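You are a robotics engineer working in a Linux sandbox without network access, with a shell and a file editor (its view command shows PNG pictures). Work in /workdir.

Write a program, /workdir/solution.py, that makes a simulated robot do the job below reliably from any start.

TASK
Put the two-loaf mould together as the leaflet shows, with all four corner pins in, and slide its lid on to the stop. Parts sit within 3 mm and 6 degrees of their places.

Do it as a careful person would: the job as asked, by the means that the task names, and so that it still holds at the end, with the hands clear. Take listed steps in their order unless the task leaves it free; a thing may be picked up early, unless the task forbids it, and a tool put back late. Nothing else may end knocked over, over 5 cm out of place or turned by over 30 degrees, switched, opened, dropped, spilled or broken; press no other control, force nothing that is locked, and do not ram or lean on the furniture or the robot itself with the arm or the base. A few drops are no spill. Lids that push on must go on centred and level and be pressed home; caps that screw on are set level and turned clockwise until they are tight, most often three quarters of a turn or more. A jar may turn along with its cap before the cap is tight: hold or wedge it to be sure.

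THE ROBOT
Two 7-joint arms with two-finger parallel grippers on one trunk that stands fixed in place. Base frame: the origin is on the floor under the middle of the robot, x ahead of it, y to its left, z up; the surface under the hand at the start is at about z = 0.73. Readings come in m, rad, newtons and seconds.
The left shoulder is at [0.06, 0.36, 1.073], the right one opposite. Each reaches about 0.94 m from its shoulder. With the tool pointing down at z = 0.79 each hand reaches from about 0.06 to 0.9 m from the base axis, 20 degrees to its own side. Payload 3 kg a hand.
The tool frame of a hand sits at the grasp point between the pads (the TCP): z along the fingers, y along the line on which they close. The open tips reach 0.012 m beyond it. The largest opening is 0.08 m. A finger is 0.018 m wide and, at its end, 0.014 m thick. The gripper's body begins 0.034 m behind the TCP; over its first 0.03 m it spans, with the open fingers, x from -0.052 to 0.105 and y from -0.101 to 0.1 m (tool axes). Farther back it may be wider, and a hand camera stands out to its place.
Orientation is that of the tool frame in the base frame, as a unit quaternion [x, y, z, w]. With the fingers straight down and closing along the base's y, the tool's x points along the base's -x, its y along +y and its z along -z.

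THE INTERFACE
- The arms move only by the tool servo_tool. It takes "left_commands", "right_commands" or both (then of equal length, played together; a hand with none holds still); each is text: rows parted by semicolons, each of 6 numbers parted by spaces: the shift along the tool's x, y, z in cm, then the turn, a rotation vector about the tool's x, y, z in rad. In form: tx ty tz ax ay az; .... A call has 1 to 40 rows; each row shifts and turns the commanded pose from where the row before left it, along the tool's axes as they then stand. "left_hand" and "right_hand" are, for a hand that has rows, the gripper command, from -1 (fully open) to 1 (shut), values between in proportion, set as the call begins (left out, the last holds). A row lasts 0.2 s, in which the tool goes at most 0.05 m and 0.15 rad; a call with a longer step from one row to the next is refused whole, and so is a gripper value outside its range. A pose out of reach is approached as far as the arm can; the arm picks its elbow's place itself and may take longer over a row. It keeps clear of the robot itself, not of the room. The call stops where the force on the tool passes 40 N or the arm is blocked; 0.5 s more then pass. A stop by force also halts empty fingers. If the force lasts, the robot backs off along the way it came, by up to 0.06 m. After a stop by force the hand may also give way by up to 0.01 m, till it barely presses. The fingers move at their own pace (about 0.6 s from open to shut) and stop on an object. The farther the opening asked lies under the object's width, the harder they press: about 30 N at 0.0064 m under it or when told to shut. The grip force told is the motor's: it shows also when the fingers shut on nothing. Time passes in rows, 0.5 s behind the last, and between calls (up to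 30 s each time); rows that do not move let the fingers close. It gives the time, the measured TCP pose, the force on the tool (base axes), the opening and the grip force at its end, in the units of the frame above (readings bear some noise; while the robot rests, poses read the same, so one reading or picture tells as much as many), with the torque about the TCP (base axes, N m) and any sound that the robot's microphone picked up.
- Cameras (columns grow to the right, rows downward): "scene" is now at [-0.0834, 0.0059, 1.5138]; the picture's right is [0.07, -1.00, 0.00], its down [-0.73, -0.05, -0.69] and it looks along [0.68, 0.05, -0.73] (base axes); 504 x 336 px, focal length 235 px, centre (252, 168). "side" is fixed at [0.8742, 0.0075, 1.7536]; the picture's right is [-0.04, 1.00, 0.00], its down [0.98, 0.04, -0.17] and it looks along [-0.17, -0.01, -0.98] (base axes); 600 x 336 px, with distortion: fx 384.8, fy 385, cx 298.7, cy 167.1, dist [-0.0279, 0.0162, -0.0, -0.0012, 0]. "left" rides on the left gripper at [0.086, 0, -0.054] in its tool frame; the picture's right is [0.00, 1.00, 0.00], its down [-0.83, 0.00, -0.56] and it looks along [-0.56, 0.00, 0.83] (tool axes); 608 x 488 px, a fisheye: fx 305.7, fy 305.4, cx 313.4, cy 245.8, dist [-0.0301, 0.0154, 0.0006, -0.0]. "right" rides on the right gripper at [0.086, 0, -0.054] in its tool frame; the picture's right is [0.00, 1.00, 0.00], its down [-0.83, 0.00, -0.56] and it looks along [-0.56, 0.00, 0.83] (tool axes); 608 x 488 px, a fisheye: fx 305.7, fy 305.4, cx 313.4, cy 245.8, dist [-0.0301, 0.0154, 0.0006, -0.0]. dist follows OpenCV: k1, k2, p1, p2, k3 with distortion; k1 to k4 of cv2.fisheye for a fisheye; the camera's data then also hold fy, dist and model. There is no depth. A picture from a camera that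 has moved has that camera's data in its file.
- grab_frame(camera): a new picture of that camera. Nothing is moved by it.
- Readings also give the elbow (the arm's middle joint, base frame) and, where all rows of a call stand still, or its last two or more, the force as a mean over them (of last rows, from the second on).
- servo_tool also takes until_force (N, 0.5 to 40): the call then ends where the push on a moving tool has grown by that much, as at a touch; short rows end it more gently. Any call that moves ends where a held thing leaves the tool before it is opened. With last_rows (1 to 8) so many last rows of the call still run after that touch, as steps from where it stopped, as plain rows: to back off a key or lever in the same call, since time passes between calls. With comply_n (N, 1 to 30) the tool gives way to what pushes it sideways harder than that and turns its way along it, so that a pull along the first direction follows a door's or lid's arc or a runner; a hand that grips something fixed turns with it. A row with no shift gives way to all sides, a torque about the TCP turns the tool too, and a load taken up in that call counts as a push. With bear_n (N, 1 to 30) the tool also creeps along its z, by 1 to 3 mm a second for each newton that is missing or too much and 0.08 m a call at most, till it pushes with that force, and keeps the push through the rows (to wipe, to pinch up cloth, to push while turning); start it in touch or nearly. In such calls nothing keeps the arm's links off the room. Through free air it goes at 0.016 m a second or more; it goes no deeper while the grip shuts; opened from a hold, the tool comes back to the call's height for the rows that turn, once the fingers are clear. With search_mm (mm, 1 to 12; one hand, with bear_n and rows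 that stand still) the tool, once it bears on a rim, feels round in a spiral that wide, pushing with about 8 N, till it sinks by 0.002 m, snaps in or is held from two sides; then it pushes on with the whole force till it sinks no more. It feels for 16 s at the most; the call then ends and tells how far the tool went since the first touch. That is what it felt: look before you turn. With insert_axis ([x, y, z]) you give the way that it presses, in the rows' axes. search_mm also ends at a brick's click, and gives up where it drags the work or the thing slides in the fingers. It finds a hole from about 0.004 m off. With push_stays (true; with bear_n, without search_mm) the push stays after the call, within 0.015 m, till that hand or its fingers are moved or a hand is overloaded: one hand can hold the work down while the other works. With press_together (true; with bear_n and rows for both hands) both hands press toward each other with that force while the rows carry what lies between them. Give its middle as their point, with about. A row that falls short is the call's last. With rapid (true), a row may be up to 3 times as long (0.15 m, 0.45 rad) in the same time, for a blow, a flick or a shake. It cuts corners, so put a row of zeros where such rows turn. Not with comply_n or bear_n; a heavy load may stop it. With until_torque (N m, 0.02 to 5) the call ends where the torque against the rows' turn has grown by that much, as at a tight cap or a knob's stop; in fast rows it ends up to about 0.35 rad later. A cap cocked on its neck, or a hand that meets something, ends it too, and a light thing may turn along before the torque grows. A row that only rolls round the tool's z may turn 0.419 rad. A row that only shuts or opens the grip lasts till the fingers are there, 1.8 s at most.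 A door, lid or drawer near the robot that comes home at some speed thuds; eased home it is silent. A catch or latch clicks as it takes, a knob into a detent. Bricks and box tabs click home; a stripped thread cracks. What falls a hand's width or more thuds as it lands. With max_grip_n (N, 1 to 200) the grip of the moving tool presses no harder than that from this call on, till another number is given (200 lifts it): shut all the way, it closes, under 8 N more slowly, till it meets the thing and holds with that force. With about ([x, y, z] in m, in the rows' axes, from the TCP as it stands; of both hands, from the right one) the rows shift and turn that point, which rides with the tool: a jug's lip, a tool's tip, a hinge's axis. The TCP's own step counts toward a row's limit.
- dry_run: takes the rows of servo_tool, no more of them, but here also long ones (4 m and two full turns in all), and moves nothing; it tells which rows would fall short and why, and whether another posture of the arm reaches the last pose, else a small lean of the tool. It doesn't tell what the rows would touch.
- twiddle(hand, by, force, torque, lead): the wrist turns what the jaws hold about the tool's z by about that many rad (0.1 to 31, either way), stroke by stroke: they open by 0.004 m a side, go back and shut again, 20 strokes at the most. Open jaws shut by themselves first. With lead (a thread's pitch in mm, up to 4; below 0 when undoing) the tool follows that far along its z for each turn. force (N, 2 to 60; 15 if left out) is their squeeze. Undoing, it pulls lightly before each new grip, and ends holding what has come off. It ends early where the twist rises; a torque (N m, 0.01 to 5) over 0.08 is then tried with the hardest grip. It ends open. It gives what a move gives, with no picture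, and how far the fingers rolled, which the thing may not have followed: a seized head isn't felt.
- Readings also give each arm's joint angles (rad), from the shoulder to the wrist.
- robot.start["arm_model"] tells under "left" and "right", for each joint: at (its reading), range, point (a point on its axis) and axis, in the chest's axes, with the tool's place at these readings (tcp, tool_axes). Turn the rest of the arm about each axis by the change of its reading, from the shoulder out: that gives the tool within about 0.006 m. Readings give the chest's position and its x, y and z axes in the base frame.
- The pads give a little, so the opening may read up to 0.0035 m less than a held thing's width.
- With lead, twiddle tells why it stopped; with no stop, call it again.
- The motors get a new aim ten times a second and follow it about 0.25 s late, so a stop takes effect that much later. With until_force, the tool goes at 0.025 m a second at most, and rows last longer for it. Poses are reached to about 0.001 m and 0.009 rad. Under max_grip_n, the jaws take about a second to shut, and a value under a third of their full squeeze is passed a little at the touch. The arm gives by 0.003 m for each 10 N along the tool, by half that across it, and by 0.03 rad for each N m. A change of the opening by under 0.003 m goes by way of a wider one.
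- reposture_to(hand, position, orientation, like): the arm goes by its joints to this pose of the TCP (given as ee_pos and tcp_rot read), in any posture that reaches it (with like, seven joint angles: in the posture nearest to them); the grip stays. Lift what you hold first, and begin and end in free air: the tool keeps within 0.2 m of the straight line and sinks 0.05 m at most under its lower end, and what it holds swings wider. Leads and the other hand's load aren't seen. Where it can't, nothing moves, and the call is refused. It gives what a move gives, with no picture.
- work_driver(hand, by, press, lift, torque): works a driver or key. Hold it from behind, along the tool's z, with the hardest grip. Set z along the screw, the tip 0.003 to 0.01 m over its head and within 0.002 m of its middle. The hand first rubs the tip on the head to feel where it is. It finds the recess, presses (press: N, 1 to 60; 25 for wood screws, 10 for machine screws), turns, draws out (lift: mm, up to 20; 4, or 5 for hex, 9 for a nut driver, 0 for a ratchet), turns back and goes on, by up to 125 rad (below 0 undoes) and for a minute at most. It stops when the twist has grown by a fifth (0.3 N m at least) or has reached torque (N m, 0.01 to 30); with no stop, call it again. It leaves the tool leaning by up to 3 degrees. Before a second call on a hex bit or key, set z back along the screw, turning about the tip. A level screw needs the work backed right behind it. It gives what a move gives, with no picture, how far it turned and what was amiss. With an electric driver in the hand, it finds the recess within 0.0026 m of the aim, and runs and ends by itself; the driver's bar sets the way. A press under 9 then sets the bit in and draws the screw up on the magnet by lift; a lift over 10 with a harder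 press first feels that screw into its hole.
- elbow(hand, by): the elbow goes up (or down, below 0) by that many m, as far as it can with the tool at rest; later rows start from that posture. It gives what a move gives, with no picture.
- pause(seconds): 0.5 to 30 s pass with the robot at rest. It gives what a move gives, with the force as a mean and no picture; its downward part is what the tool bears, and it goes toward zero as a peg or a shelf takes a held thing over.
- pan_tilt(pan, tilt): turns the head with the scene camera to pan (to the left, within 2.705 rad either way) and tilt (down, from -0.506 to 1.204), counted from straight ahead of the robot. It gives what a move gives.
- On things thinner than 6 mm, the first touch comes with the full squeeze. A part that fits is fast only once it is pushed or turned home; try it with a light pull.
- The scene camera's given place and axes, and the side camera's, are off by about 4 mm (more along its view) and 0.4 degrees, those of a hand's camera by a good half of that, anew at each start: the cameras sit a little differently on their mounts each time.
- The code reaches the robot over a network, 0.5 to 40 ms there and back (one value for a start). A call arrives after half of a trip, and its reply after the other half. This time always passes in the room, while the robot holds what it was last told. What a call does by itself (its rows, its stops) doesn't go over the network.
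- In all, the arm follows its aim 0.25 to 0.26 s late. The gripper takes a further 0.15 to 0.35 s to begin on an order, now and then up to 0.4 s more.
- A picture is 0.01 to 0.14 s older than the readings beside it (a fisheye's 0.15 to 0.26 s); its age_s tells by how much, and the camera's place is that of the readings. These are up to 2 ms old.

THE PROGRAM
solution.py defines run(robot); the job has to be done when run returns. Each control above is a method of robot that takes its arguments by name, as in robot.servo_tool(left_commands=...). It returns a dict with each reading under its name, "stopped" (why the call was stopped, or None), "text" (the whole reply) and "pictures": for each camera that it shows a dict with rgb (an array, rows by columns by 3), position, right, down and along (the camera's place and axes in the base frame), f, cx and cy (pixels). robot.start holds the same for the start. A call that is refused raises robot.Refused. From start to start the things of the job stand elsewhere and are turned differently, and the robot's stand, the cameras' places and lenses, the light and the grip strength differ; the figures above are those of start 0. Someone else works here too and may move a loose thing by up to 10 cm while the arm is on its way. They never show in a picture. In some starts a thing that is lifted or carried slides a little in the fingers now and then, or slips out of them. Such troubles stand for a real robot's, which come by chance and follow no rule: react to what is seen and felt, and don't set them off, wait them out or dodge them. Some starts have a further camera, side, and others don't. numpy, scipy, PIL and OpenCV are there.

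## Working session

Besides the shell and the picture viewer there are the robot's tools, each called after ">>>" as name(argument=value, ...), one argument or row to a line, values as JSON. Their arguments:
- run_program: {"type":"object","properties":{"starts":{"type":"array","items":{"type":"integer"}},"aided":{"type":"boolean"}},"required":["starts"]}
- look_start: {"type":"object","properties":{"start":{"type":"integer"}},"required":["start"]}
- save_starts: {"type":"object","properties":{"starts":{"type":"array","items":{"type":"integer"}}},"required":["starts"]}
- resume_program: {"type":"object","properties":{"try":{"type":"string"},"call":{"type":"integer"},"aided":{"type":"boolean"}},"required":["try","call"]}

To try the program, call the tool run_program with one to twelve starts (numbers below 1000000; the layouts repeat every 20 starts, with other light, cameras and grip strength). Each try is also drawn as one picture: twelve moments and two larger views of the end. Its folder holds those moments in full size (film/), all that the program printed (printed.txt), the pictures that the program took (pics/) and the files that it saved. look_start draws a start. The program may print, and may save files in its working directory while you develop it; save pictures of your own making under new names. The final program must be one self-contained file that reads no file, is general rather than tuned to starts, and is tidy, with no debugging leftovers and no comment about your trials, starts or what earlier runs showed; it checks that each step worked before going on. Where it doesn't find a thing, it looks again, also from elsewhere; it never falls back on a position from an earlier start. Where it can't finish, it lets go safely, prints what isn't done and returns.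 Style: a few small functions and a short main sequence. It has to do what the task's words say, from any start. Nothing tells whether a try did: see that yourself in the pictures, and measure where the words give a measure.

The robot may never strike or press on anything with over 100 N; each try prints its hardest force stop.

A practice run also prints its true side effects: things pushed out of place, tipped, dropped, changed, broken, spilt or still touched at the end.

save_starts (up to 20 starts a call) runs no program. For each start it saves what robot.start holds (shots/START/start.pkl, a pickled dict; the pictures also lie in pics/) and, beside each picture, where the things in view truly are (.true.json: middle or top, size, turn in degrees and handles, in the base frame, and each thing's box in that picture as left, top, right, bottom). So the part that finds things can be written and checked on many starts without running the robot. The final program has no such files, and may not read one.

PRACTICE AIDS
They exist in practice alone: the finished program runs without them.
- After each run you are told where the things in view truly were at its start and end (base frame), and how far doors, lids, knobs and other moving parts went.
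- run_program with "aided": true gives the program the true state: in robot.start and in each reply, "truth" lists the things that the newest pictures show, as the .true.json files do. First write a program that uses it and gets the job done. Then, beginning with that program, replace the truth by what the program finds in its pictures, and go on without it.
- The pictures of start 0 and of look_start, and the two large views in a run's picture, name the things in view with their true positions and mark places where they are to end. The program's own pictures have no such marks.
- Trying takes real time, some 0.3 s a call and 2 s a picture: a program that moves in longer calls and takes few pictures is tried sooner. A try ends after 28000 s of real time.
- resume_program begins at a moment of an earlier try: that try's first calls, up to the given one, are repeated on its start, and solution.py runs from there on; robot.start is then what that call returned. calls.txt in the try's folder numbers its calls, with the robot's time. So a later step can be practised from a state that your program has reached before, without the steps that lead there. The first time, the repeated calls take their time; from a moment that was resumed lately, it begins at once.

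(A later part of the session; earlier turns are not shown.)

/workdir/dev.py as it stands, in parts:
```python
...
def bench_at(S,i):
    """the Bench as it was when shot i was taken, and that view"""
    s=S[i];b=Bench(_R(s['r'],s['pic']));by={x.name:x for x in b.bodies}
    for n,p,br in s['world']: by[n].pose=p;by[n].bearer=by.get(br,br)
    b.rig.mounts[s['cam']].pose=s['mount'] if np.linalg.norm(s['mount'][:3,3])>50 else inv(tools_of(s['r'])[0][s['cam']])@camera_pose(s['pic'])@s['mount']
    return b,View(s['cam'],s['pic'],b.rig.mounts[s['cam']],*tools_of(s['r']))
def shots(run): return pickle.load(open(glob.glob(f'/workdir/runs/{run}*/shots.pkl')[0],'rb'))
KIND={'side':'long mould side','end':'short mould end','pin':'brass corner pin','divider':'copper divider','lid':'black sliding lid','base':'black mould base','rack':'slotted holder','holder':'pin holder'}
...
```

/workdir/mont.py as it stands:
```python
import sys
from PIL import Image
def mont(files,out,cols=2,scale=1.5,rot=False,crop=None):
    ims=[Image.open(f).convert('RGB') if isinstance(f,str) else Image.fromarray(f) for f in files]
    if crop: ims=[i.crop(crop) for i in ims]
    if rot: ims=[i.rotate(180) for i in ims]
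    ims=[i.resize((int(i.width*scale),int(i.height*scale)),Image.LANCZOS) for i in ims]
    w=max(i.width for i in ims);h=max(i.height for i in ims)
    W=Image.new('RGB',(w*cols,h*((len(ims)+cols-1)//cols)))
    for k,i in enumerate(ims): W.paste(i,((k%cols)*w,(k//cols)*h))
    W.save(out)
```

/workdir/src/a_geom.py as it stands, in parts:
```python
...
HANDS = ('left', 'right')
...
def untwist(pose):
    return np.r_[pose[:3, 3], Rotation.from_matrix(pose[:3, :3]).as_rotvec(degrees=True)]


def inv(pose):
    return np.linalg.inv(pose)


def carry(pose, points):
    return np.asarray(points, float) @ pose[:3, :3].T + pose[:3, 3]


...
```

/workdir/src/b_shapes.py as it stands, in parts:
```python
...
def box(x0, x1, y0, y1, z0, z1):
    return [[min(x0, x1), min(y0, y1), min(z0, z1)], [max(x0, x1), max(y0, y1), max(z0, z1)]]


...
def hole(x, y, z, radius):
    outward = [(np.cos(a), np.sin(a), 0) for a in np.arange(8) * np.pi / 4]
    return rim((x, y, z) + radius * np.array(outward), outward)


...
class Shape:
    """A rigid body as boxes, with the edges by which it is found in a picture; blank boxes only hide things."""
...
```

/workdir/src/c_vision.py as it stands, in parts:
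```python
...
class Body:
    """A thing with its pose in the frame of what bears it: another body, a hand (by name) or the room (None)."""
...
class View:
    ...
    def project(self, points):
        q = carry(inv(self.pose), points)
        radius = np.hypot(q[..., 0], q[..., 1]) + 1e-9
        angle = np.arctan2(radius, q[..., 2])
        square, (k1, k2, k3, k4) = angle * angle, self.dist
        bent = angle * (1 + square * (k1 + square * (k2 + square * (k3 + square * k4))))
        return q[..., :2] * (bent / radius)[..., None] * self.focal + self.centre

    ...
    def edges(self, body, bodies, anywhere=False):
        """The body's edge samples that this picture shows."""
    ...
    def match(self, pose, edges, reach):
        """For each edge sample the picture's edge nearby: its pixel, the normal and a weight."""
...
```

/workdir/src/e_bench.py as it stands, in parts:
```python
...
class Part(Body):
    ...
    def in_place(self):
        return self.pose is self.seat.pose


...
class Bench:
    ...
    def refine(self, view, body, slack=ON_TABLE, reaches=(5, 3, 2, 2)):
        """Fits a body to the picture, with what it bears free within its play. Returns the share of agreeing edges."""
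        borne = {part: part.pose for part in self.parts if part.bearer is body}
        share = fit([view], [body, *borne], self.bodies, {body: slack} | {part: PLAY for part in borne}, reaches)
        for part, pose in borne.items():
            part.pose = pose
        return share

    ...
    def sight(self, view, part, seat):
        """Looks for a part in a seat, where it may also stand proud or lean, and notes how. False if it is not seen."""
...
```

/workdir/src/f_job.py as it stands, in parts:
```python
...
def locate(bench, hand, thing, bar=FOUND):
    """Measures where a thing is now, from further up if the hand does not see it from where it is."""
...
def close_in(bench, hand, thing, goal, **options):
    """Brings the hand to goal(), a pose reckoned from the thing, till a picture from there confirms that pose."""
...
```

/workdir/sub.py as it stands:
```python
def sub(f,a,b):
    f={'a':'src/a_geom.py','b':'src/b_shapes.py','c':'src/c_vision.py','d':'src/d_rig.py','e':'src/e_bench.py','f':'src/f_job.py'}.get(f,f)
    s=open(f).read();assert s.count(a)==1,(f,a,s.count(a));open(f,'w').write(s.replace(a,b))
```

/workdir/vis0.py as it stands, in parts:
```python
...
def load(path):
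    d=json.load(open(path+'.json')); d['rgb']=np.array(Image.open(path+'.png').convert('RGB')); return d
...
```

```bash
cd /workdir && sed -n 536,632p runs/024_start10/printed.txt | cut -c1-200; echo ------; sed -n 644,680p runs/024_start1/printed.txt | cut -c1-200
```

```text
    refine base 0.91 [-0.61  0.28  0.    0.    0.    0.22] -> [631.7  -64.66 -90.08]
    refine pin 2 0.73 [-0.13  0.15  0.02 -0.02 -0.01  0.  ] -> 
   sight pin 2 ok
RES in pin 2
== install pin 3
  #299 t495/705 r [755.9 -304.6 910.5 -11.0 0.0 0.0] e[1.6 1.8 0.5|0.2 0.0 0.0] F[0.6 -0.1 0.0] T[0.00 0.01 -0.01] w31.9 g0 
  #300 t498/706 r [755.4 -308.1 852.7 -10.8 -0.1 -0.1] e[1.1 -1.7 0.7|0.4 -0.1 -0.1] F[0.5 0.6 -0.6] T[0.00 0.01 -0.01] w31.9 g0 
  shot 40 right #302
    refine pin holder 0.39 [-0.3   0.28  0.    0.    0.   -0.01] -> [ 732.   -301.65  -11.21]
    refine pin holder 0.30 [ 2.64 -0.14  0.    0.    0.   -0.02] -> [ 716.8  -298.65  -11.22]
    refine pin holder 0.45 [ 1.75 -3.57  0.    0.    0.    5.04] -> [ 687.92 -292.92  -11.16]
    refine pin holder 0.25 [-0.34  3.24  0.    0.    0.   -3.33] -> [ 687.11 -297.74   -7.03]
    refine pin holder 0.18 [ 0.9  -2.99  0.    0.    0.    7.49] -> [ 714.14 -298.12  -11.21]
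  #303 t501/711 r [664.0 -303.9 982.5 0.1 -0.3 -0.5] e[1.8 -1.9 2.5|0.1 -0.3 -0.5] F[0.6 0.1 -0.3] T[0.01 0.05 -0.02] w31.9 g0 
  shot 41 right #305
    refine pin holder 0.52 [-0.93  1.05  0.    0.    0.    0.07] -> [ 688.3  -293.79  -11.12]
    refine pin holder 0.21 [-0.54  0.97  0.    0.    0.    2.5 ] -> [ 673.7  -290.93  -11.2 ]
    refine pin holder 0.47 [ 1.54  3.78  0.    0.    0.   -4.34] -> [ 687.78 -297.32   -8.04]
    refine pin holder 0.12 [ 2.12  0.82  0.    0.    0.   -1.41] -> [ 673.11 -171.13   -0.1 ]
  #306 t505/716 r [594.2 -232.7 978.5 -0.1 0.1 -0.0] e[2.0 -0.7 -1.5|-0.1 0.1 -0.0] F[0.1 0.2 -0.3] T[0.05 0.02 -0.02] w31.9 g0 
  shot 42 right #308
    refine pin holder 0.57 [-0.22 -0.8   0.    0.    0.   -0.02] -> [ 688.63 -292.74  -11.22]
    refine pin holder 0.69 [ 1.89 -1.87  0.    0.    0.   -0.6 ] -> [ 946.22 -131.46   10.7 ]
    refine pin holder 0.57 [ 2.04  5.51  0.    0.    0.   -5.02] -> [ 688.62 -292.75  -11.21]
    refine pin holder 0.41 [-4.09  4.34  0.    0.    0.    0.3 ] -> [ 910.   -134.57   -0.9 ]
  #309 t510/721 r [910.8 -142.1 921.4 9.3 -22.0 0.3] e[-57.5 -14.8 11.4|-1.4 4.0 0.3] F[0.5 -0.5 0.9] T[0.00 0.04 -0.01] w31.9 g0 
  #310 t511/722 r [911.2 -140.8 917.9 9.3 -22.2 0.3] e[-57.1 -13.5 65.9|-1.4 3.8 0.3] F[-0.6 -0.6 0.4] T[0.00 0.00 -0.01] w31.9 g0 
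  shot 43 right #312
    refine pin holder 0.18 [ 3.53 -0.63  0.    0.    0.   -0.17] -> [ 949.81 -131.43   10.53]
    refine pin holder 0.09 [ 2.58 -0.52  0.    0.    0.   -1.97] -> [1029.79  -22.92   21.23]
    refine pin holder 0.29 [ 1.4   2.45  0.    0.    0.   -1.41] -> [1041.64 -202.01  -30.72]
    refine pin holder 0.16 [2.95 0.45 0.   0.   0.   0.48] -> [1050.68  -12.77   26.18]
    refine pin holder 0.17 [ 2.65  3.7   0.    0.    0.   -0.16] -> [1031.77  -13.18   15.54]
  #313 t515/727 r [696.4 -132.0 975.3 -0.1 -0.3 0.1] e[-3.6 -0.5 -4.7|-0.1 -0.3 0.1] F[-0.6 0.7 -0.1] T[-0.02 -0.03 0.05] w31.9 g0 
  shot 44 right #315
    refine pin holder 0.37 [ 2.05 -0.41  0.    0.    0.    0.64] -> [ 733.14 -302.28  -11.16]
    refine pin holder 0.22 [-7.66  9.7   0.    0.    0.   -7.58] -> [1002.44  -30.86   -6.88]
    refine pin holder 0.00 [0. 0. 0. 0. 0. 0.] -> [1007.22 -238.46   -6.8 ]
    refine pin holder 0.17 [-0.3  -1.27  0.    0.    0.    0.44] -> [1016.16  -38.76   11.14]
  #316 t519/731 r [701.9 -63.9 984.2 -0.1 0.1 -0.0] e[1.9 -2.4 4.2|-0.1 0.1 -0.0] F[-0.8 1.1 0.1] T[0.03 -0.01 0.03] w31.9 g0 
  shot 45 right #318
    refine pin holder 0.28 [-3.68  2.88  0.    0.    0.    0.67] -> [1036.27  -22.96    6.37]
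    refine pin holder 0.00 [-0.22  0.    0.    0.    0.   -0.03] -> [1037.     34.49   13.17]
    refine pin holder 0.00 [ 0. -0.  0.  0.  0.  0.] -> [1022.22 -172.46   -6.8 ]
    refine pin holder 0.00 [-0.  0.  0.  0.  0. -0.] -> [1022.22   34.54    3.2 ]
  #319 t523/736 r [697.1 -199.2 980.3 0.2 0.1 0.1] e[-2.9 2.3 0.3|0.2 0.1 0.1] F[-0.3 -0.1 -0.4] T[-0.04 0.01 -0.02] w31.9 g0 
  shot 46 right #321
    refine pin holder 0.40 [ 1.78 -0.3   0.    0.    0.    0.7 ] -> [ 732.9  -302.12  -11.1 ]
    refine pin holder 0.35 [ 4.67  2.66  0.    0.    0.   -0.43] -> [1023.97 -301.95   -2.23]
    refine pin holder 0.25 [-1.02 13.01  0.    0.    0.   -9.56] -> [1023.47 -294.53   -6.37]
    refine pin holder 0.00 [0. 0. 0. 0. 0. 0.] -> [1025.22 -100.46    8.2 ]
  !TROUBLE the pin holder was not found
== recover pin 3
  #322 t526/741 r [697.6 -199.2 980.8 0.1 0.1 -0.1] e[0.5 0.0 0.5|-0.1 0.0 -0.2] F[-0.2 0.2 0.2] T[0.01 0.02 0.01] w31.9 g0 
  #323 t527/741 r [702.5 -199.4 1019.4 0.1 0.1 0.0] e[5.4 -0.2 -0.9|-0.1 0.0 -0.1] F[0.7 1.3 -0.5] T[0.00 -0.01 -0.02] w31.9 g0 
  #324 t530/743 r [664.5 -181.6 910.6 90.3 0.4 -0.1] e[-1.0 0.3 0.6|0.4 0.4 -0.1] F[0.0 0.5 -0.3] T[0.00 0.00 0.04] w31.9 g0 
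  #325 t533/745 r [665.2 -180.3 850.6 89.7 0.0 0.0] e[-0.3 1.6 -0.4|-0.2 0.0 0.0] F[0.0 0.8 0.9] T[0.01 0.00 -0.03] w31.9 g0 
  shot 47 right #327
    refine base 0.72 [ 0.74 -0.42  0.    0.    0.   -0.23] -> [631.28 -65.4  -90.31]
    refine pin 3 0.40 [0.33 0.17 0.1  0.08 0.03 0.  ] -> 
    refine pin 3 0.38 [ 0.    0.18 -0.02 -0.08 -0.   -0.  ] -> 
    refine pin 3 0.29 [ 0.41  0.1   0.11 -0.16  0.04  0.  ] -> 
    refine pin 3 0.26 [-0.05  0.07 -0.05 -0.07  0.02  0.  ] -> 
    refine pin 3 0.24 [ 0.09 -0.44 -0.    0.09  0.02  0.  ] -> 
    refine pin 3 0.19 [-0.34 -0.65  0.01  0.17 -0.04  0.  ] -> 
    refine pin 3 0.14 [-0.11 -0.05 -0.04  0.07 -0.01 -0.  ] -> 
   sight pin 3 !NO
  #328 t538/751 r [904.0 -137.0 910.1 26.3 -20.6 0.5] e[-64.3 -9.7 0.1|15.6 5.4 0.5] F[0.0 0.3 -1.3] T[-0.04 0.02 -0.04] w31.9 g0 
  #329 t539/752 r [905.0 -138.2 909.2 26.0 -20.8 0.4] e[-63.3 -10.9 57.2|15.3 5.2 0.4] F[0.6 -0.4 0.5] T[-0.03 -0.01 0.00] w31.9 g0 
  shot 48 right #331
    refine pin holder 0.20 [ 3.36  0.68  0.    0.    0.   -1.97] -> [ 949.4  -130.17    8.73]
    refine pin holder 0.14 [ 1.97 -0.32  0.    0.    0.    1.61] -> [1032.15  -16.98   24.8 ]
    refine pin holder 0.33 [ 2.31  0.7   0.    0.    0.   -0.92] -> [1041.6  -200.87  -27.72]
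    refine pin holder 0.07 [4.03 0.56 0.   0.   0.   0.88] -> [1062.91  -14.41   41.58]
    refine pin holder 0.30 [0.22 0.56 0.   0.   0.   1.78] -> [1017.88  -19.96   57.48]
  #332 t544/757 r [698.4 -135.5 977.7 -0.1 -0.3 -0.3] e[-1.6 -4.0 -2.3|-0.1 -0.3 -0.3] F[-0.4 0.3 0.0] T[0.00 -0.02 0.00] w31.9 g0 
  shot 49 right #334
    refine pin holder 0.36 [ 2.05 -0.65  0.    0.    0.    0.51] -> [ 733.09 -302.51  -11.29]
    refine pin holder 0.20 [ 5.05  1.82  0.    0.    0.   -3.16] -> [1021.16  -41.37    0.03]
    refine pin holder 0.03 [-0.33 -1.78  0.    0.    0.    0.74] -> [1022.22  -42.27   11.44]
    refine pin holder 0.43 [ 4.92 -0.91  0.    0.    0.   -0.23] -> [1003.14   17.42   20.46]
  #335 t547/761 r [699.2 -61.9 978.0 0.2 0.5 0.1] e[-0.8 -0.4 -2.0|0.2 0.5 0.1] F[0.5 -0.5 0.9] T[0.06 0.04 0.00] w31.9 g0 
  shot 50 right #337
    refine pin holder 0.13 [-2.66  3.91  0.    0.    0.   -6.19] -> [1007.51   35.41   -5.49]
    refine pin holder 0.01 [ 0.01 -0.91  0.    0.    0.    0.35] -> [1016.04 -164.35  -11.45]
    refine pin holder 0.02 [-0.76  0.25  0.    0.    0.   -0.21] -> [1015.42   34.64   10.49]
    refine pin holder 0.00 [-0.  0.  0.  0.  0.  0.] -> [1010.22 -166.46   -6.8 ]
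  #338 t551/766 r [701.0 -198.5 981.1 -0.1 -0.2 0.3] e[1.0 3.0 1.1|-0.1 -0.2 0.3] F[-0.7 0.7 -0.7] T[-0.04 0.00 0.00] w31.9 g0 
  shot 51 right #340
    refine pin holder 0.29 [ 1.87  7.08  0.    0.    0.   -4.6 ] -> [1021.31 -294.45   -6.41]
    refine pin holder 0.39 [ 1.36 -0.19  0.    0.    0.    0.57] -> [ 732.5  -301.93  -11.23]
    refine pin holder 0.00 [0. 0. 0. 0. 0. 0.] -> [1019.22 -100.46    5.7 ]
    refine pin holder 0.00 [0. 0. 0. 0. 0. 0.] -> [1037.22 -100.46    8.2 ]
  !TROUBLE the pin holder was not found
RES FAILED pin 3 the pin holder was not found
Stopped: the pin holder was not found. Not in place: pin 3, pin 4, divider, lid
== withdraw
------
RES dropped pin 3 [ 697.8 -216.4]
  !TROUBLE dropped
== recover pin 3
  #346 t617/806 r [697.8 -216.4 909.8 53.1 -0.3 0.0] e[0.0 -0.2 0.1|0.4 0.1 0.2] F[-0.3 0.6 0.1] T[0.00 -0.01 0.00] w32.5 g0 
  #347 t618/807 r [697.6 -217.1 950.1 53.1 -0.3 0.0] e[-0.2 -0.9 0.4|0.4 0.1 0.2] F[-0.1 0.2 -0.3] T[0.01 0.03 0.02] w32.5 g0 
  #348 t621/810 r [764.8 -310.6 909.5 -17.0 0.2 -0.1] e[-0.1 0.4 -0.5|-0.4 0.2 -0.1] F[-0.7 0.3 -0.2] T[-0.01 -0.04 0.02] w32.5 g0 
  #349 t624/812 r [766.0 -310.5 851.6 -16.7 -0.3 0.0] e[1.1 0.5 -0.4|-0.1 -0.3 0.0] F[-0.2 0.0 0.5] T[0.02 -0.01 0.03] w32.5 g0 
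  shot 59 right #351
      TRUE brass corner pin [ 711. -220.  738.] yaw -106.0 tilt 90
    refine pin holder 0.53 [-0.   -0.05  0.    0.    0.   -0.02] -> [ 743.28 -304.66  -16.64]
    refine pin holder 0.53 [ 0.17 -0.64  0.    0.    0.   -0.01] -> [ 743.29 -304.66  -16.64]
    refine pin holder 0.54 [ 1.85  5.83  0.    0.    0.   -5.02] -> [ 743.29 -304.66  -16.64]
    refine pin holder 0.08 [ 2.27  1.86  0.    0.    0.   -2.06] -> [ 764.14 -306.23  -26.18]
    refine pin holder 0.22 [ 2.01 -0.5   0.    0.    0.   -0.38] -> [ 747.87 -293.34  -27.  ]
  #352 t628/818 r [672.6 -304.3 978.3 0.3 -0.3 0.2] e[-0.7 0.3 -1.7|0.3 -0.3 0.2] F[0.8 0.1 0.0] T[-0.01 -0.03 0.00] w32.5 g0 
  shot 60 right #354
    refine pin holder 0.53 [ 3.06 -0.21  0.    0.    0.   -0.05] -> [ 742.88 -305.08  -16.68]
    refine pin holder 0.40 [ 1.16  3.69  0.    0.    0.   -3.7 ] -> [ 741.73 -309.54  -12.83]
    refine pin holder 0.00 [0. 0. 0. 0. 0. 0.] -> [ 971.   -202.      5.88]
    refine pin holder 0.12 [ 0.27 -1.37  0.    0.    0.   -1.66] -> [ 674.35 -152.35    1.72]
  #355 t631/823 r [603.6 -234.8 980.2 0.1 -0.2 -0.3] e[0.3 -0.2 0.2|0.1 -0.2 -0.3] F[0.1 0.4 -0.2] T[0.01 0.01 0.01] w32.5 g0 
  shot 61 right #357
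    refine pin holder 0.17 [ 6.65  0.53  0.    0.    0.   -0.05] -> [ 722.53 -299.4   -16.67]
    refine pin holder 0.37 [-9.06 -0.5   0.    0.    0.    1.39] -> [ 910.93 -334.24   -0.23]
    refine pin holder 0.13 [-0.13 -3.27  0.    0.    0.    1.48] -> [ 919.36 -340.21   -7.64]
    refine pin holder 0.12 [8.91 1.29 0.   0.   0.   0.03] -> [ 925.82 -134.19    3.4 ]
  #358 t635/829 r [603.0 -376.1 980.4 -0.2 0.5 0.3] e[-0.3 -1.5 0.4|-0.2 0.5 0.3] F[-0.1 0.8 0.8] T[-0.06 -0.03 0.00] w32.5 g0 
  shot 62 right #360
    refine pin holder 0.46 [2.33 2.23 0.   0.   0.   0.06] -> [ 742.87 -305.53  -16.56]
    refine pin holder 0.21 [-3.42  4.84  0.    0.    0.    1.55] -> [ 931.3  -275.36    4.93]
    refine pin holder 0.33 [ 0.52 -1.19  0.    0.    0.    0.35] -> [ 917.79 -278.04   13.72]
    refine pin holder 0.30 [ 0.88  0.56  0.    0.    0.   -1.34] -> [ 740.96 -312.59  -10.46]
  !TROUBLE the pin holder was not found
RES FAILED pin 3 the pin holder was not found
Stopped: the pin holder was not found. Not in place: pin 2, pin 3, pin 4, divider, lid
== withdraw
  #361 t638/834 r [470.2 -419.5 989.4 -0.2 -0.2 0.0] e[0.2 0.5 -0.6|-0.2 -0.2 0.0] F[-0.3 0.6 0.0] T[-0.02 0.04 0.02] w32.5 g0 
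```

```bash
cd /workdir && cat hooks.py o.py dev.py
```

```text
# ---- dev-only logging
import pickle as _pk, os as _os, time as _tm, traceback as _tb
_SHOTS=[];_B=[None];_N=[0];_T0=_tm.time();_TRUE={}
def _truth(t):
    if not t: return
    t=t['things'] if isinstance(t,dict) else t
    for x in t:
        p=np.array(x['centre'])*1000;L=_TRUE.setdefault(x['name'],[])
        if not any(np.linalg.norm(p-q)<2.5 and abs(wrap(x['yaw']-y))<2 and abs(x['tilt']-tl)<2 for q,y,tl in L):
            if _N[0]>7 or L and x['name'].split()[-1] in('base','lid','holder'): print(f"      TRUE {x['name']} {p} yaw {x['yaw']} tilt {x['tilt']}")
            L.append((p,x['yaw'],x['tilt']))
def _wrap():
    mv,lk,bi,sp=Rig.move,Rig.look,Bench.__init__,Bench.spot
    def init(s,r): bi(s,r);_B[0]=s
    def move(s,h,*g,**k):
        ok=mv(s,h,*g,**k);r=s.state
        c=coordinates(h,s.tool(h));e=c-coordinates(h,g[-1] if g else s.aim[h])
        f=lambda a,n=1:' '.join(f'{v:.{n}f}' for v in a)
        snd=[l[:100] for l in r['text'].split('\n') if 'sound' in l or 'hear' in l]
        st=(r['stopped'] or '').replace('the force on the tool changed by as much as was asked','touch').split('; the commanded pose')[0][:200]
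        print(f"  #{_N[0]} t{r['t']:.0f}/{_tm.time()-_T0:.0f} {h[0]} [{f(c)}] e[{f(e[:3])}|{f(e[3:])}] F[{f(s.force(h))}] T[{f(r[h+'_wrist_torque'],2)}] w{s.opening(h):.1f} g{r[h+'_grasp_force']:.0f}",st,*snd)
        return ok
    def look(s,h):
        s.settle();rb=s.robot;got={}
        class P:
            def __getattr__(_,n): return getattr(rb,n)
            def grab_frame(_,**k): got['r']=rb.grab_frame(**k);return got['r']
        s.robot=P()
        try: v=lk(s,h)
        finally: s.robot=rb
        v.index=len(_SHOTS);v.truth=got['r'].get('truth')
        _SHOTS.append(dict(cam=h,call=_N[0],pic=got['r']['pictures'][h],truth=v.truth,mount=s.mounts[h].pose.copy(),
            world=[(b.name,b.pose,getattr(b.bearer,'name',b.bearer)) for b in _B[0].bodies],r={k:x for k,x in s.state.items() if k not in('pictures','arm_model')}))
        print(f'  shot {v.index} {h} #{_N[0]}');_truth(v.truth)
        return v
    rf,ins=Bench.refine,Bench.inspect
    def refine(s,v,b,*a,**k):
        p=b.pose;q=rf(s,v,b,*a,**k);print(f'    refine {b.name} {q:.2f}',untwist(inv(p)@b.pose),'->',untwist(b.pose)[[0,1,5]] if b.bearer is None else '');return q
    def inspect(s,v,b):
        p=b.pose;r=ins(s,v,b);d=untwist(b.pose@inv(p));print('  HELD' if np.abs(d).max()<2.5 else '  !SLID',b.name,d);return r
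    Rig.move,Rig.look,Bench.__init__,Bench.refine,Bench.inspect=move,look,init,refine,inspect
    def ti(s,*a): Exception.__init__(s,*a);print('  !TROUBLE',*a)
    Trouble.__init__=ti
    G=globals()
    def traced(n,show):
        f=G[n]
        def g(*a,**k):
            if not show: print('==',n,*[x.name for x in a if isinstance(x,Body)])
            r=f(*a,**k)
            if show: print('  ',n,show(r,*a))
            return r
        G[n]=g
    for n in ('install','survey','make_room','recover','withdraw'): traced(n,None)
    traced('lead',lambda r,*a:r)
    sg=Bench.sight
    def sight(s,v,p,seat):
        r=sg(s,v,p,seat);print('   sight',p.name,('ok' if p.pose is seat.pose else '!PROUD') if r else '!NO');return r
    Bench.sight=sight
class _Count:
    def __init__(s,r): s._r=r;s.start=r.start;s.Refused=r.Refused
    def __getattr__(s,n):
        f=getattr(s._r,n)
        def g(**k): _N[0]+=1;return f(**k)
        return g
_wrap()
_run=run
def run(robot):
    np.set_printoptions(precision=2,suppress=True,linewidth=170)
    try: _run(_Count(robot))
    except Exception:
        print('EXC',_tb.format_exc())
        for h in HANDS:
            if _B[0].rig.tool(h)[2,3]<950: _B[0].rig.look(h)
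    finally:
        _pk.dump(_SHOTS,open('shots.pkl','wb'))
        print('\n'*3+' '*2500)
_hr=Bench.has_room
def _has_room(s,p,g):
    r=_hr(s,p,g)
    if r: print('  RES room',p.width,untwist(inv(p.pose)@g)[[0,1,5]])
    return r
Bench.has_room=_has_room
from dev import *
run=sys.argv[1];S=shots(run);ims=[]
for a in sys.argv[2:]:
    i,n=a.split(':');b,v=bench_at(S,int(i));B=[x for x in b.bodies if x.name==n.replace('_',' ')][0]
    if B.bearer is None: print(b.refine(v,B,reaches=(8,5,3,2)))
    ims.append(overlay(v,b.group(B),b.bodies,scale=1.5))
cv2.imwrite('/workdir/o.png',np.hstack(ims)[...,::-1])
import pickle,glob,sys,time
import numpy as np
np.set_printoptions(precision=2,suppress=True,linewidth=170)
for f in sorted(glob.glob('/workdir/src/*.py')): exec(compile(open(f).read(),f,'exec'))
from mont import mont
def tools_of(r):
    T={}
    for h in HANDS:
        T[h]=frame(*np.array(r[h+'_ee_pos'])*1000);T[h][:3,:3]=Rotation.from_quat(r[h+'_tcp_rot']).as_matrix()@np.diag([-1,1,-1])
    return T,{h:r[h+'_width']*1000 for h in HANDS}
def load_views(run):
    S=pickle.load(open(f'/workdir/runs/{run}/shots.pkl','rb'))
    N=frame(-85.8,0,54.2);N[:3,:3]=[[0,.8271,.5621],[1,0,0],[0,.5621,-.8271]];M={h:Body(h,None,N.copy(),h) for h in HANDS}
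    return S,M,[View(s['cam'],s['pic'],M[s['cam']],*tools_of(s['r'])) if s['cam'] in HANDS else None for s in S]
def overlay(v,targets,bodies,scale=1.6,gain=1.8,mag=6):
    im=cv2.resize(np.clip(v.rgb*gain,0,255).astype('u1'),None,fx=scale,fy=scale,interpolation=cv2.INTER_CUBIC)
    for b in targets:
        e=v.edges(b,bodies)
        if not len(e):continue
        P=b.place(v.tools);u=v.project(carry(P,e[:,0]));q,n,w=v.match(P,e,2)
        for a,c,k in zip(u,q,w):
            f=lambda p:tuple(((p+.5)*scale*16).astype(int).tolist())
            if k>0.1: cv2.line(im,f(a),f(a+(c-a)*mag),(255,0,0),1,cv2.LINE_AA,4)
            cv2.circle(im,f(a),14,(0,255,0) if k>0.1 else (255,0,255),-1,cv2.LINE_AA,4)
    return im
def desc(b): return np.r_[b.pose[:3,3],Rotation.from_matrix(b.pose[:3,:3]).as_euler('ZYX',degrees=True)]
def ortho(v,T,u,w,ur,wr,s,gain=1.5,grid=5):
    a=np.arange(ur[0],ur[1],1/s);b=np.arange(wr[1],wr[0],-1/s)
    p=a[None,:,None]*np.array(u)+b[:,None,None]*np.array(w)
    im=np.clip(v.sample(v.project(carry(T,p)))*gain,0,255).astype('u1').copy()
    for x in range(int(np.ceil(ur[0]/grid))*grid,int(ur[1]),grid):
        cv2.putText(im,str(x),(int((x-ur[0])*s),10),0,.35,(255,255,0))
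        for y in range(int(np.ceil(wr[0]/grid))*grid,int(wr[1]),grid): cv2.circle(im,(int((x-ur[0])*s),int((wr[1]-y)*s)),1,(0,255,0),-1)
    for y in range(int(np.ceil(wr[0]/grid))*grid,int(wr[1]),grid): cv2.putText(im,str(y),(0,int((wr[1]-y)*s)),0,.35,(255,255,0))
    return im
class _R: 
    def __init__(s,r,p): s.start=dict(r,pictures={h:p for h in HANDS})
def bench_at(S,i):
    """the Bench as it was when shot i was taken, and that view"""
    s=S[i];b=Bench(_R(s['r'],s['pic']));by={x.name:x for x in b.bodies}
    for n,p,br in s['world']: by[n].pose=p;by[n].bearer=by.get(br,br)
    b.rig.mounts[s['cam']].pose=s['mount'] if np.linalg.norm(s['mount'][:3,3])>50 else inv(tools_of(s['r'])[0][s['cam']])@camera_pose(s['pic'])@s['mount']
    return b,View(s['cam'],s['pic'],b.rig.mounts[s['cam']],*tools_of(s['r']))
def shots(run): return pickle.load(open(glob.glob(f'/workdir/runs/{run}*/shots.pkl')[0],'rb'))
KIND={'side':'long mould side','end':'short mould end','pin':'brass corner pin','divider':'copper divider','lid':'black sliding lid','base':'black mould base','rack':'slotted holder','holder':'pin holder'}
MID={'side':(0,5.15,30),'end':(0,-13,29.5),'pin':(0,0,-4),'divider':(0,0,34),'lid':(0,0,9),'base':(0,0,-8),'rack':(0,0,15),'holder':(0,0,22)}
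def kind(b): return [w for w in b.name.split() if w in KIND][-1] if not b.name.startswith('pin ') or 'holder' in b.name else 'pin'
def true_of(s,b,tools):
    t=s['truth']
    if not t: return None
    t=t['things'] if isinstance(t,dict) else t
    k=kind(b);c=carry(b.place(tools),MID[k])
    L=[x for x in t if x['name']==KIND[k]]
    if not L: return None
    x=min(L,key=lambda x:np.linalg.norm(np.array(x['centre'])*1000-c))
    return np.array(x['centre'])*1000-c,x
```

```bash
cd /workdir && python3 - <<'E'
import glob,re,collections
import numpy as np
D=collections.defaultdict(list)
for f in sorted(glob.glob('runs/01[6-9]_*/printed.txt')+glob.glob('runs/020_*/printed.txt')):
    cur=None;first=False
    for l in open(f):
        if l.startswith('== install'): cur=l.split('install')[1].strip();first=True
        elif l.startswith('=='): cur=None
        m=re.match(r'\s+refine (rack|pin holder|lid|base) ([\d.]+)',l)
        if m and cur and first: D[cur,m[1]].append((float(m[2]),f.split('/')[1]));first=False
for k,v in D.items():
    a=np.array([x[0] for x in v]);print(k,len(a),np.percentile(a,[0,5,25,50,100]).round(2),[x for x in sorted(v)[:3]])
E
python3 o.py 024_start10 40:pin_holder 41:pin_holder
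```

```text
('near side', 'rack') 52 [0.69 0.71 0.76 0.79 0.84] [(0.69, '017_start19'), (0.7, '020_start46'), (0.71, '018_start23')]
('far side', 'rack') 51 [0.72 0.74 0.78 0.82 0.9 ] [(0.72, '019_start38'), (0.72, '019_start41'), (0.74, '020_start49')]
('left end', 'rack') 51 [0.77 0.79 0.85 0.88 0.94] [(0.77, '018_start23'), (0.78, '019_start38'), (0.79, '019_start35')]
('right end', 'rack') 51 [0.77 0.84 0.9  0.92 0.97] [(0.77, '017_start29'), (0.84, '017_start11'), (0.84, '017_start17')]
('pin 1', 'pin holder') 51 [0.27 0.82 0.85 0.87 0.96] [(0.27, '019_start28'), (0.29, '018_start28'), (0.82, '017_start29')]
('pin 2', 'pin holder') 50 [0.84 0.86 0.91 0.93 0.98] [(0.84, '020_start44'), (0.86, '018_start34'), (0.86, '020_start36')]
('pin 3', 'pin holder') 50 [0.84 0.89 0.92 0.94 0.98] [(0.84, '017_start2'), (0.88, '019_start40'), (0.89, '017_start11')]
('pin 4', 'pin holder') 49 [0.78 0.8  0.9  0.92 1.  ] [(0.78, '020_start43'), (0.79, '016_start2'), (0.8, '017_start22')]
('divider', 'rack') 49 [0.79 0.83 0.88 0.93 1.  ] [(0.79, '017_start17'), (0.79, '017_start19'), (0.83, '017_start11')]
('lid', 'lid') 48 [0.06 0.4  0.41 0.46 0.85] [(0.06, '019_start41'), (0.36, '020_start44'), (0.4, '016_start15')]
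0.390491452991453
0.4050632911392405
```

View /workdir/o.png

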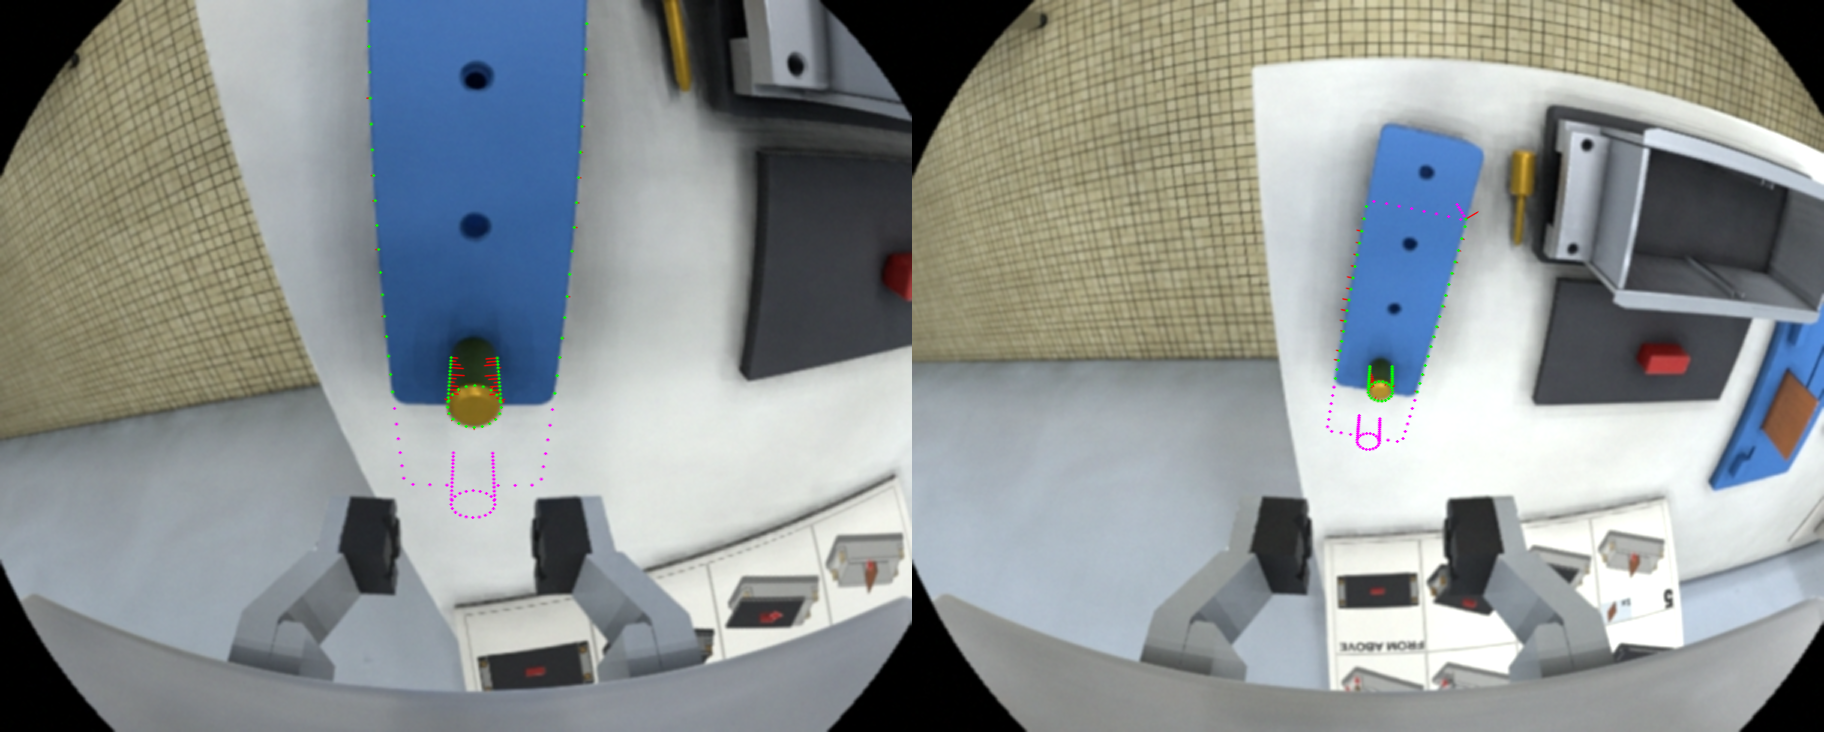

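```bash
cd /workdir && cp -r src src_024 && python3 - <<'E'
from sub import sub
sub('c', '''    def known(self):
        return self.bearer.known() if isinstance(self.bearer, Body) else self.pose is not None
''', '''    def root(self):
        """The thing that bears this one in the end."""
        return self.bearer.root() if isinstance(self.bearer, Body) else self

    def known(self):
        return self.root().pose is not None
''')
sub('e', '''    def in_place(self):
        return self.pose is self.seat.pose
''', '''    def in_place(self):
        return self.pose is self.seat.pose

    def suppose(self, seat):
        """Takes the part to be perhaps in the seat: it then hides things, but its edges count for nothing."""
        self.pose, self.bearer = np.eye(4), seat
''')
sub('e', '''        part.pose, part.bearer = part.home.pose, part.home.bearer
        return False
''', '''        part.suppose(seat)
        return False
''')
sub('f', "close_in(bench, hand, part.bearer or part, above,", "close_in(bench, hand, part.root(), above,")
sub('f', '''        part.pose, part.bearer = seat.pose, seat.bearer
        if seat.bearer is None:
            return bool(locate(bench, hand, part))
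        view, _''', '''        if seat.bearer is None:
            part.pose, part.bearer = seat.pose, None
            return bool(locate(bench, hand, part))
        part.suppose(seat)
        view, _''')
E
cat > t.py <<'E'
from dev import *
import json
mx={}
for f in glob.glob('shots/*/pics/*scene*.true.json')+glob.glob('shots/*/*scene*.true.json'):
    t=json.load(open(f));t=t['things'] if isinstance(t,dict) else t
    for x in t:
        if x['name'] in KIND.values(): mx.setdefault(x['name'],[]).append(x['centre'])
for k,v in mx.items(): print(k,len(v),np.min(v,0)*1000,np.max(v,0)*1000)
# hole radius
B0=box(-89.7, 89.7, -29.7, 29.7, 0, 44.8)
for r in (3.6,4.0,4.3,4.6,4.9,5.2):
    out=[]
    for run in ('020_start44','020_start45','020_start46','020_start43','019_start38','019_start35'):
        S=shots(run)
        for i,s in enumerate(S):
            w={n:b for n,p,b in s['world']}
            if s['cam']=='right' and w['pin 3']=='base' and w['pin 4']=='pin holder' and s['r']['right_ee_pos'][1]<-.2:
                b,v=bench_at(S,i)
                if b.refine(v,b.block)<.7: continue
                sh=Shape([],[hole(45*k-67.5,0,44.8,r) for k in range(3)])
                e=v.edges(Body('h',sh,b.block.pose),b.bodies)
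                if not len(e): continue
                P=b.block.pose;u=v.project(carry(P,e[:,0]));q,n,wt=v.match(P,e,3)
                m=((u-q)*n).sum(1);out.append((np.median(m),np.mean(abs(m)<1.2),wt.mean()))
    print(r,len(out),np.mean(out,0))
E
python3 t.py
```

```text
black mould base 20 [ 800. -110.  738.] [855. -52. 738.]
black sliding lid 20 [ 628. -118.  747.] [692.  -9. 747.]
long mould side 40 [712. 193. 776.] [817. 276. 776.]
short mould end 40 [622. 116. 775.] [916. 169. 775.]
copper divider 20 [717. 131. 769.] [822. 170. 769.]
brass corner pin 80 [ 601. -332.  771.] [ 898. -241.  771.]
pin holder 15 [ 664. -330.  752.] [ 824. -266.  752.]
slotted holder 17 [715. 182. 745.] [813. 215. 745.]
3.6 6 [0.93 0.55 1.  ]
4.0 6 [0.36 0.71 1.  ]
4.3 6 [0.07 0.78 1.  ]
4.6 6 [-0.27  0.75  0.99]
4.9 6 [-0.78  0.62  0.99]
5.2 6 [-1.32  0.41  0.95]
```

```bash
cd /workdir && python3 - <<'E'
from sub import sub
sub('b', "BLOCK = Shape([box(-89.7, 89.7, -29.7, 29.7, 0, 44.8)])", "BLOCK = Shape([box(-89.7, 89.7, -29.7, 29.7, 0, 44.8)], [hole(45 * k - 67.5, 0, 44.8, 4.3) for k in range(4)])")
E
cat > t.py <<'E'
from dev import *
import re
# first shot after each 'recover' in 024 and in earlier runs, and first shot after each install
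import collections
D=collections.defaultdict(list)
for f in sorted(glob.glob('runs/024_*/printed.txt')+glob.glob('runs/020_*/printed.txt')+glob.glob('runs/019_*/printed.txt')):
    run=f.split('/')[1];S=pickle.load(open(f'runs/{run}/shots.pkl','rb'));cur=None
    for l in open(f):
        if l.startswith('== recover') or l.startswith('== install pin') and not run.startswith('024'): cur=l[3:].strip()
        m=re.match(r'\s+shot (\d+)',l)
        if m and cur:
            kind_,name=cur.split(' ',1);cur=None
            if name=='lid': continue
            b,v=bench_at(S,int(m[1]));p=[x for x in b.parts if x.name==name][0]
            for x in b.parts:
                if x.bearer is None and x is not b.lid: b.bodies.remove(x)
            if p.bearer in HANDS or p.bearer is None: continue
            holder=p.bearer;P=holder.pose
            q0=b.refine(v,holder,reaches=(8,5,3,2));holder.pose=P
            if kind_=='recover':
                seat=p.seat if holder is b.base else p.home
                p.suppose(seat);q=b.refine(v,holder,reaches=(8,5,3,2));d=untwist(inv(P)@holder.pose)[[0,1,5]]
                print(run,name,holder.name,f'{q0:.2f} -> {q:.2f}',d,b.sight(v,p,seat))
            else: D[name].append(q0)
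for k,v in D.items(): print(k,np.percentile(v,[0,5,25,50,100]))
E
python3 t.py
```

```text
019_start33 right end base 0.55 -> 0.58 [-0.22 -0.06  0.32] True
019_start33 pin 2 pin holder 0.89 -> 0.92 [-0.06 -0.13  0.05] True
019_start34 right end rack 0.91 -> 0.85 [-0.32  0.12  0.03] True
019_start36 pin 1 pin holder 0.66 -> 0.82 [ 0.15 -0.06 -0.05] False
019_start37 pin 3 pin holder 0.92 -> 0.94 [-0.38  0.    0.06] True
019_start37 pin 4 pin holder 0.87 -> 0.87 [ 0.17  0.05 -0.01] True
020_start48 pin 1 pin holder 0.92 -> 0.90 [-0.26  0.   -0.04] True
020_start49 pin 1 pin holder 0.87 -> 0.85 [ 0.11 -0.39  0.51] True
020_start52 far side base 0.73 -> 0.90 [-0.03  0.2   0.09] True
020_start52 pin 3 base 0.82 -> 0.92 [ 0.49 -1.3   0.03] False
024_start1 pin 1 pin holder 0.65 -> 0.81 [0.69 0.33 0.05] False
024_start1 pin 2 pin holder 0.64 -> 0.89 [-0.3  -0.05  0.07] False
024_start1 pin 3 pin holder 0.54 -> 0.89 [-0.25 -0.06 -0.02] False
024_start10 pin 1 pin holder 0.68 -> 0.85 [ 0.97 -0.19  0.06] False
024_start10 pin 2 pin holder 0.67 -> 0.89 [-0.05  0.04  0.02] False
024_start10 pin 3 base 0.72 -> 0.79 [ 0.77 -0.39 -0.22] False
024_start15 pin 1 pin holder 0.66 -> 0.84 [0.31 0.18 0.06] False
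024_start15 pin 2 pin holder 0.51 -> 0.64 [0.15 0.22 0.07] False
024_start15 pin 3 pin holder 0.51 -> 0.75 [-0.07 -0.33 -0.04] False
024_start15 pin 4 pin holder 0.31 -> 0.87 [-0.24 -0.65 -0.28] False
024_start17 pin 1 pin holder 0.68 -> 0.85 [-0.   -0.04  0.14] False
024_start17 pin 2 pin holder 0.68 -> 0.93 [-0.11 -1.    0.48] False
024_start17 pin 3 pin holder 0.54 -> 0.89 [-0.07 -0.38  0.07] False
024_start3 pin 1 pin holder 0.65 -> 0.81 [-1.13 -0.09  0.05] False
024_start3 pin 2 pin holder 0.71 -> 0.94 [-0.09 -0.11 -0.02] False
024_start3 pin 3 base 0.72 -> 0.81 [ 0.58 -0.37 -0.1 ] False
024_start3 pin 4 pin holder 0.30 -> 0.83 [ 0.33 -0.04  0.07] False
024_start7 pin 1 pin holder 0.70 -> 0.90 [-0.23 -0.77  0.57] False
024_start7 pin 2 pin holder 0.69 -> 0.94 [0.55 0.   0.08] False
024_start7 pin 3 pin holder 0.61 -> 0.95 [-0.23 -0.07  0.02] False
024_start7 pin 4 pin holder 0.12 -> 0.22 [-0.49  0.01  0.13] False
pin 1 [0.27 0.82 0.85 0.87 0.93]
pin 2 [0.82 0.83 0.9  0.92 0.97]
pin 3 [0.84 0.85 0.88 0.91 0.96]
pin 4 [0.81 0.83 0.87 0.9  0.96]
```

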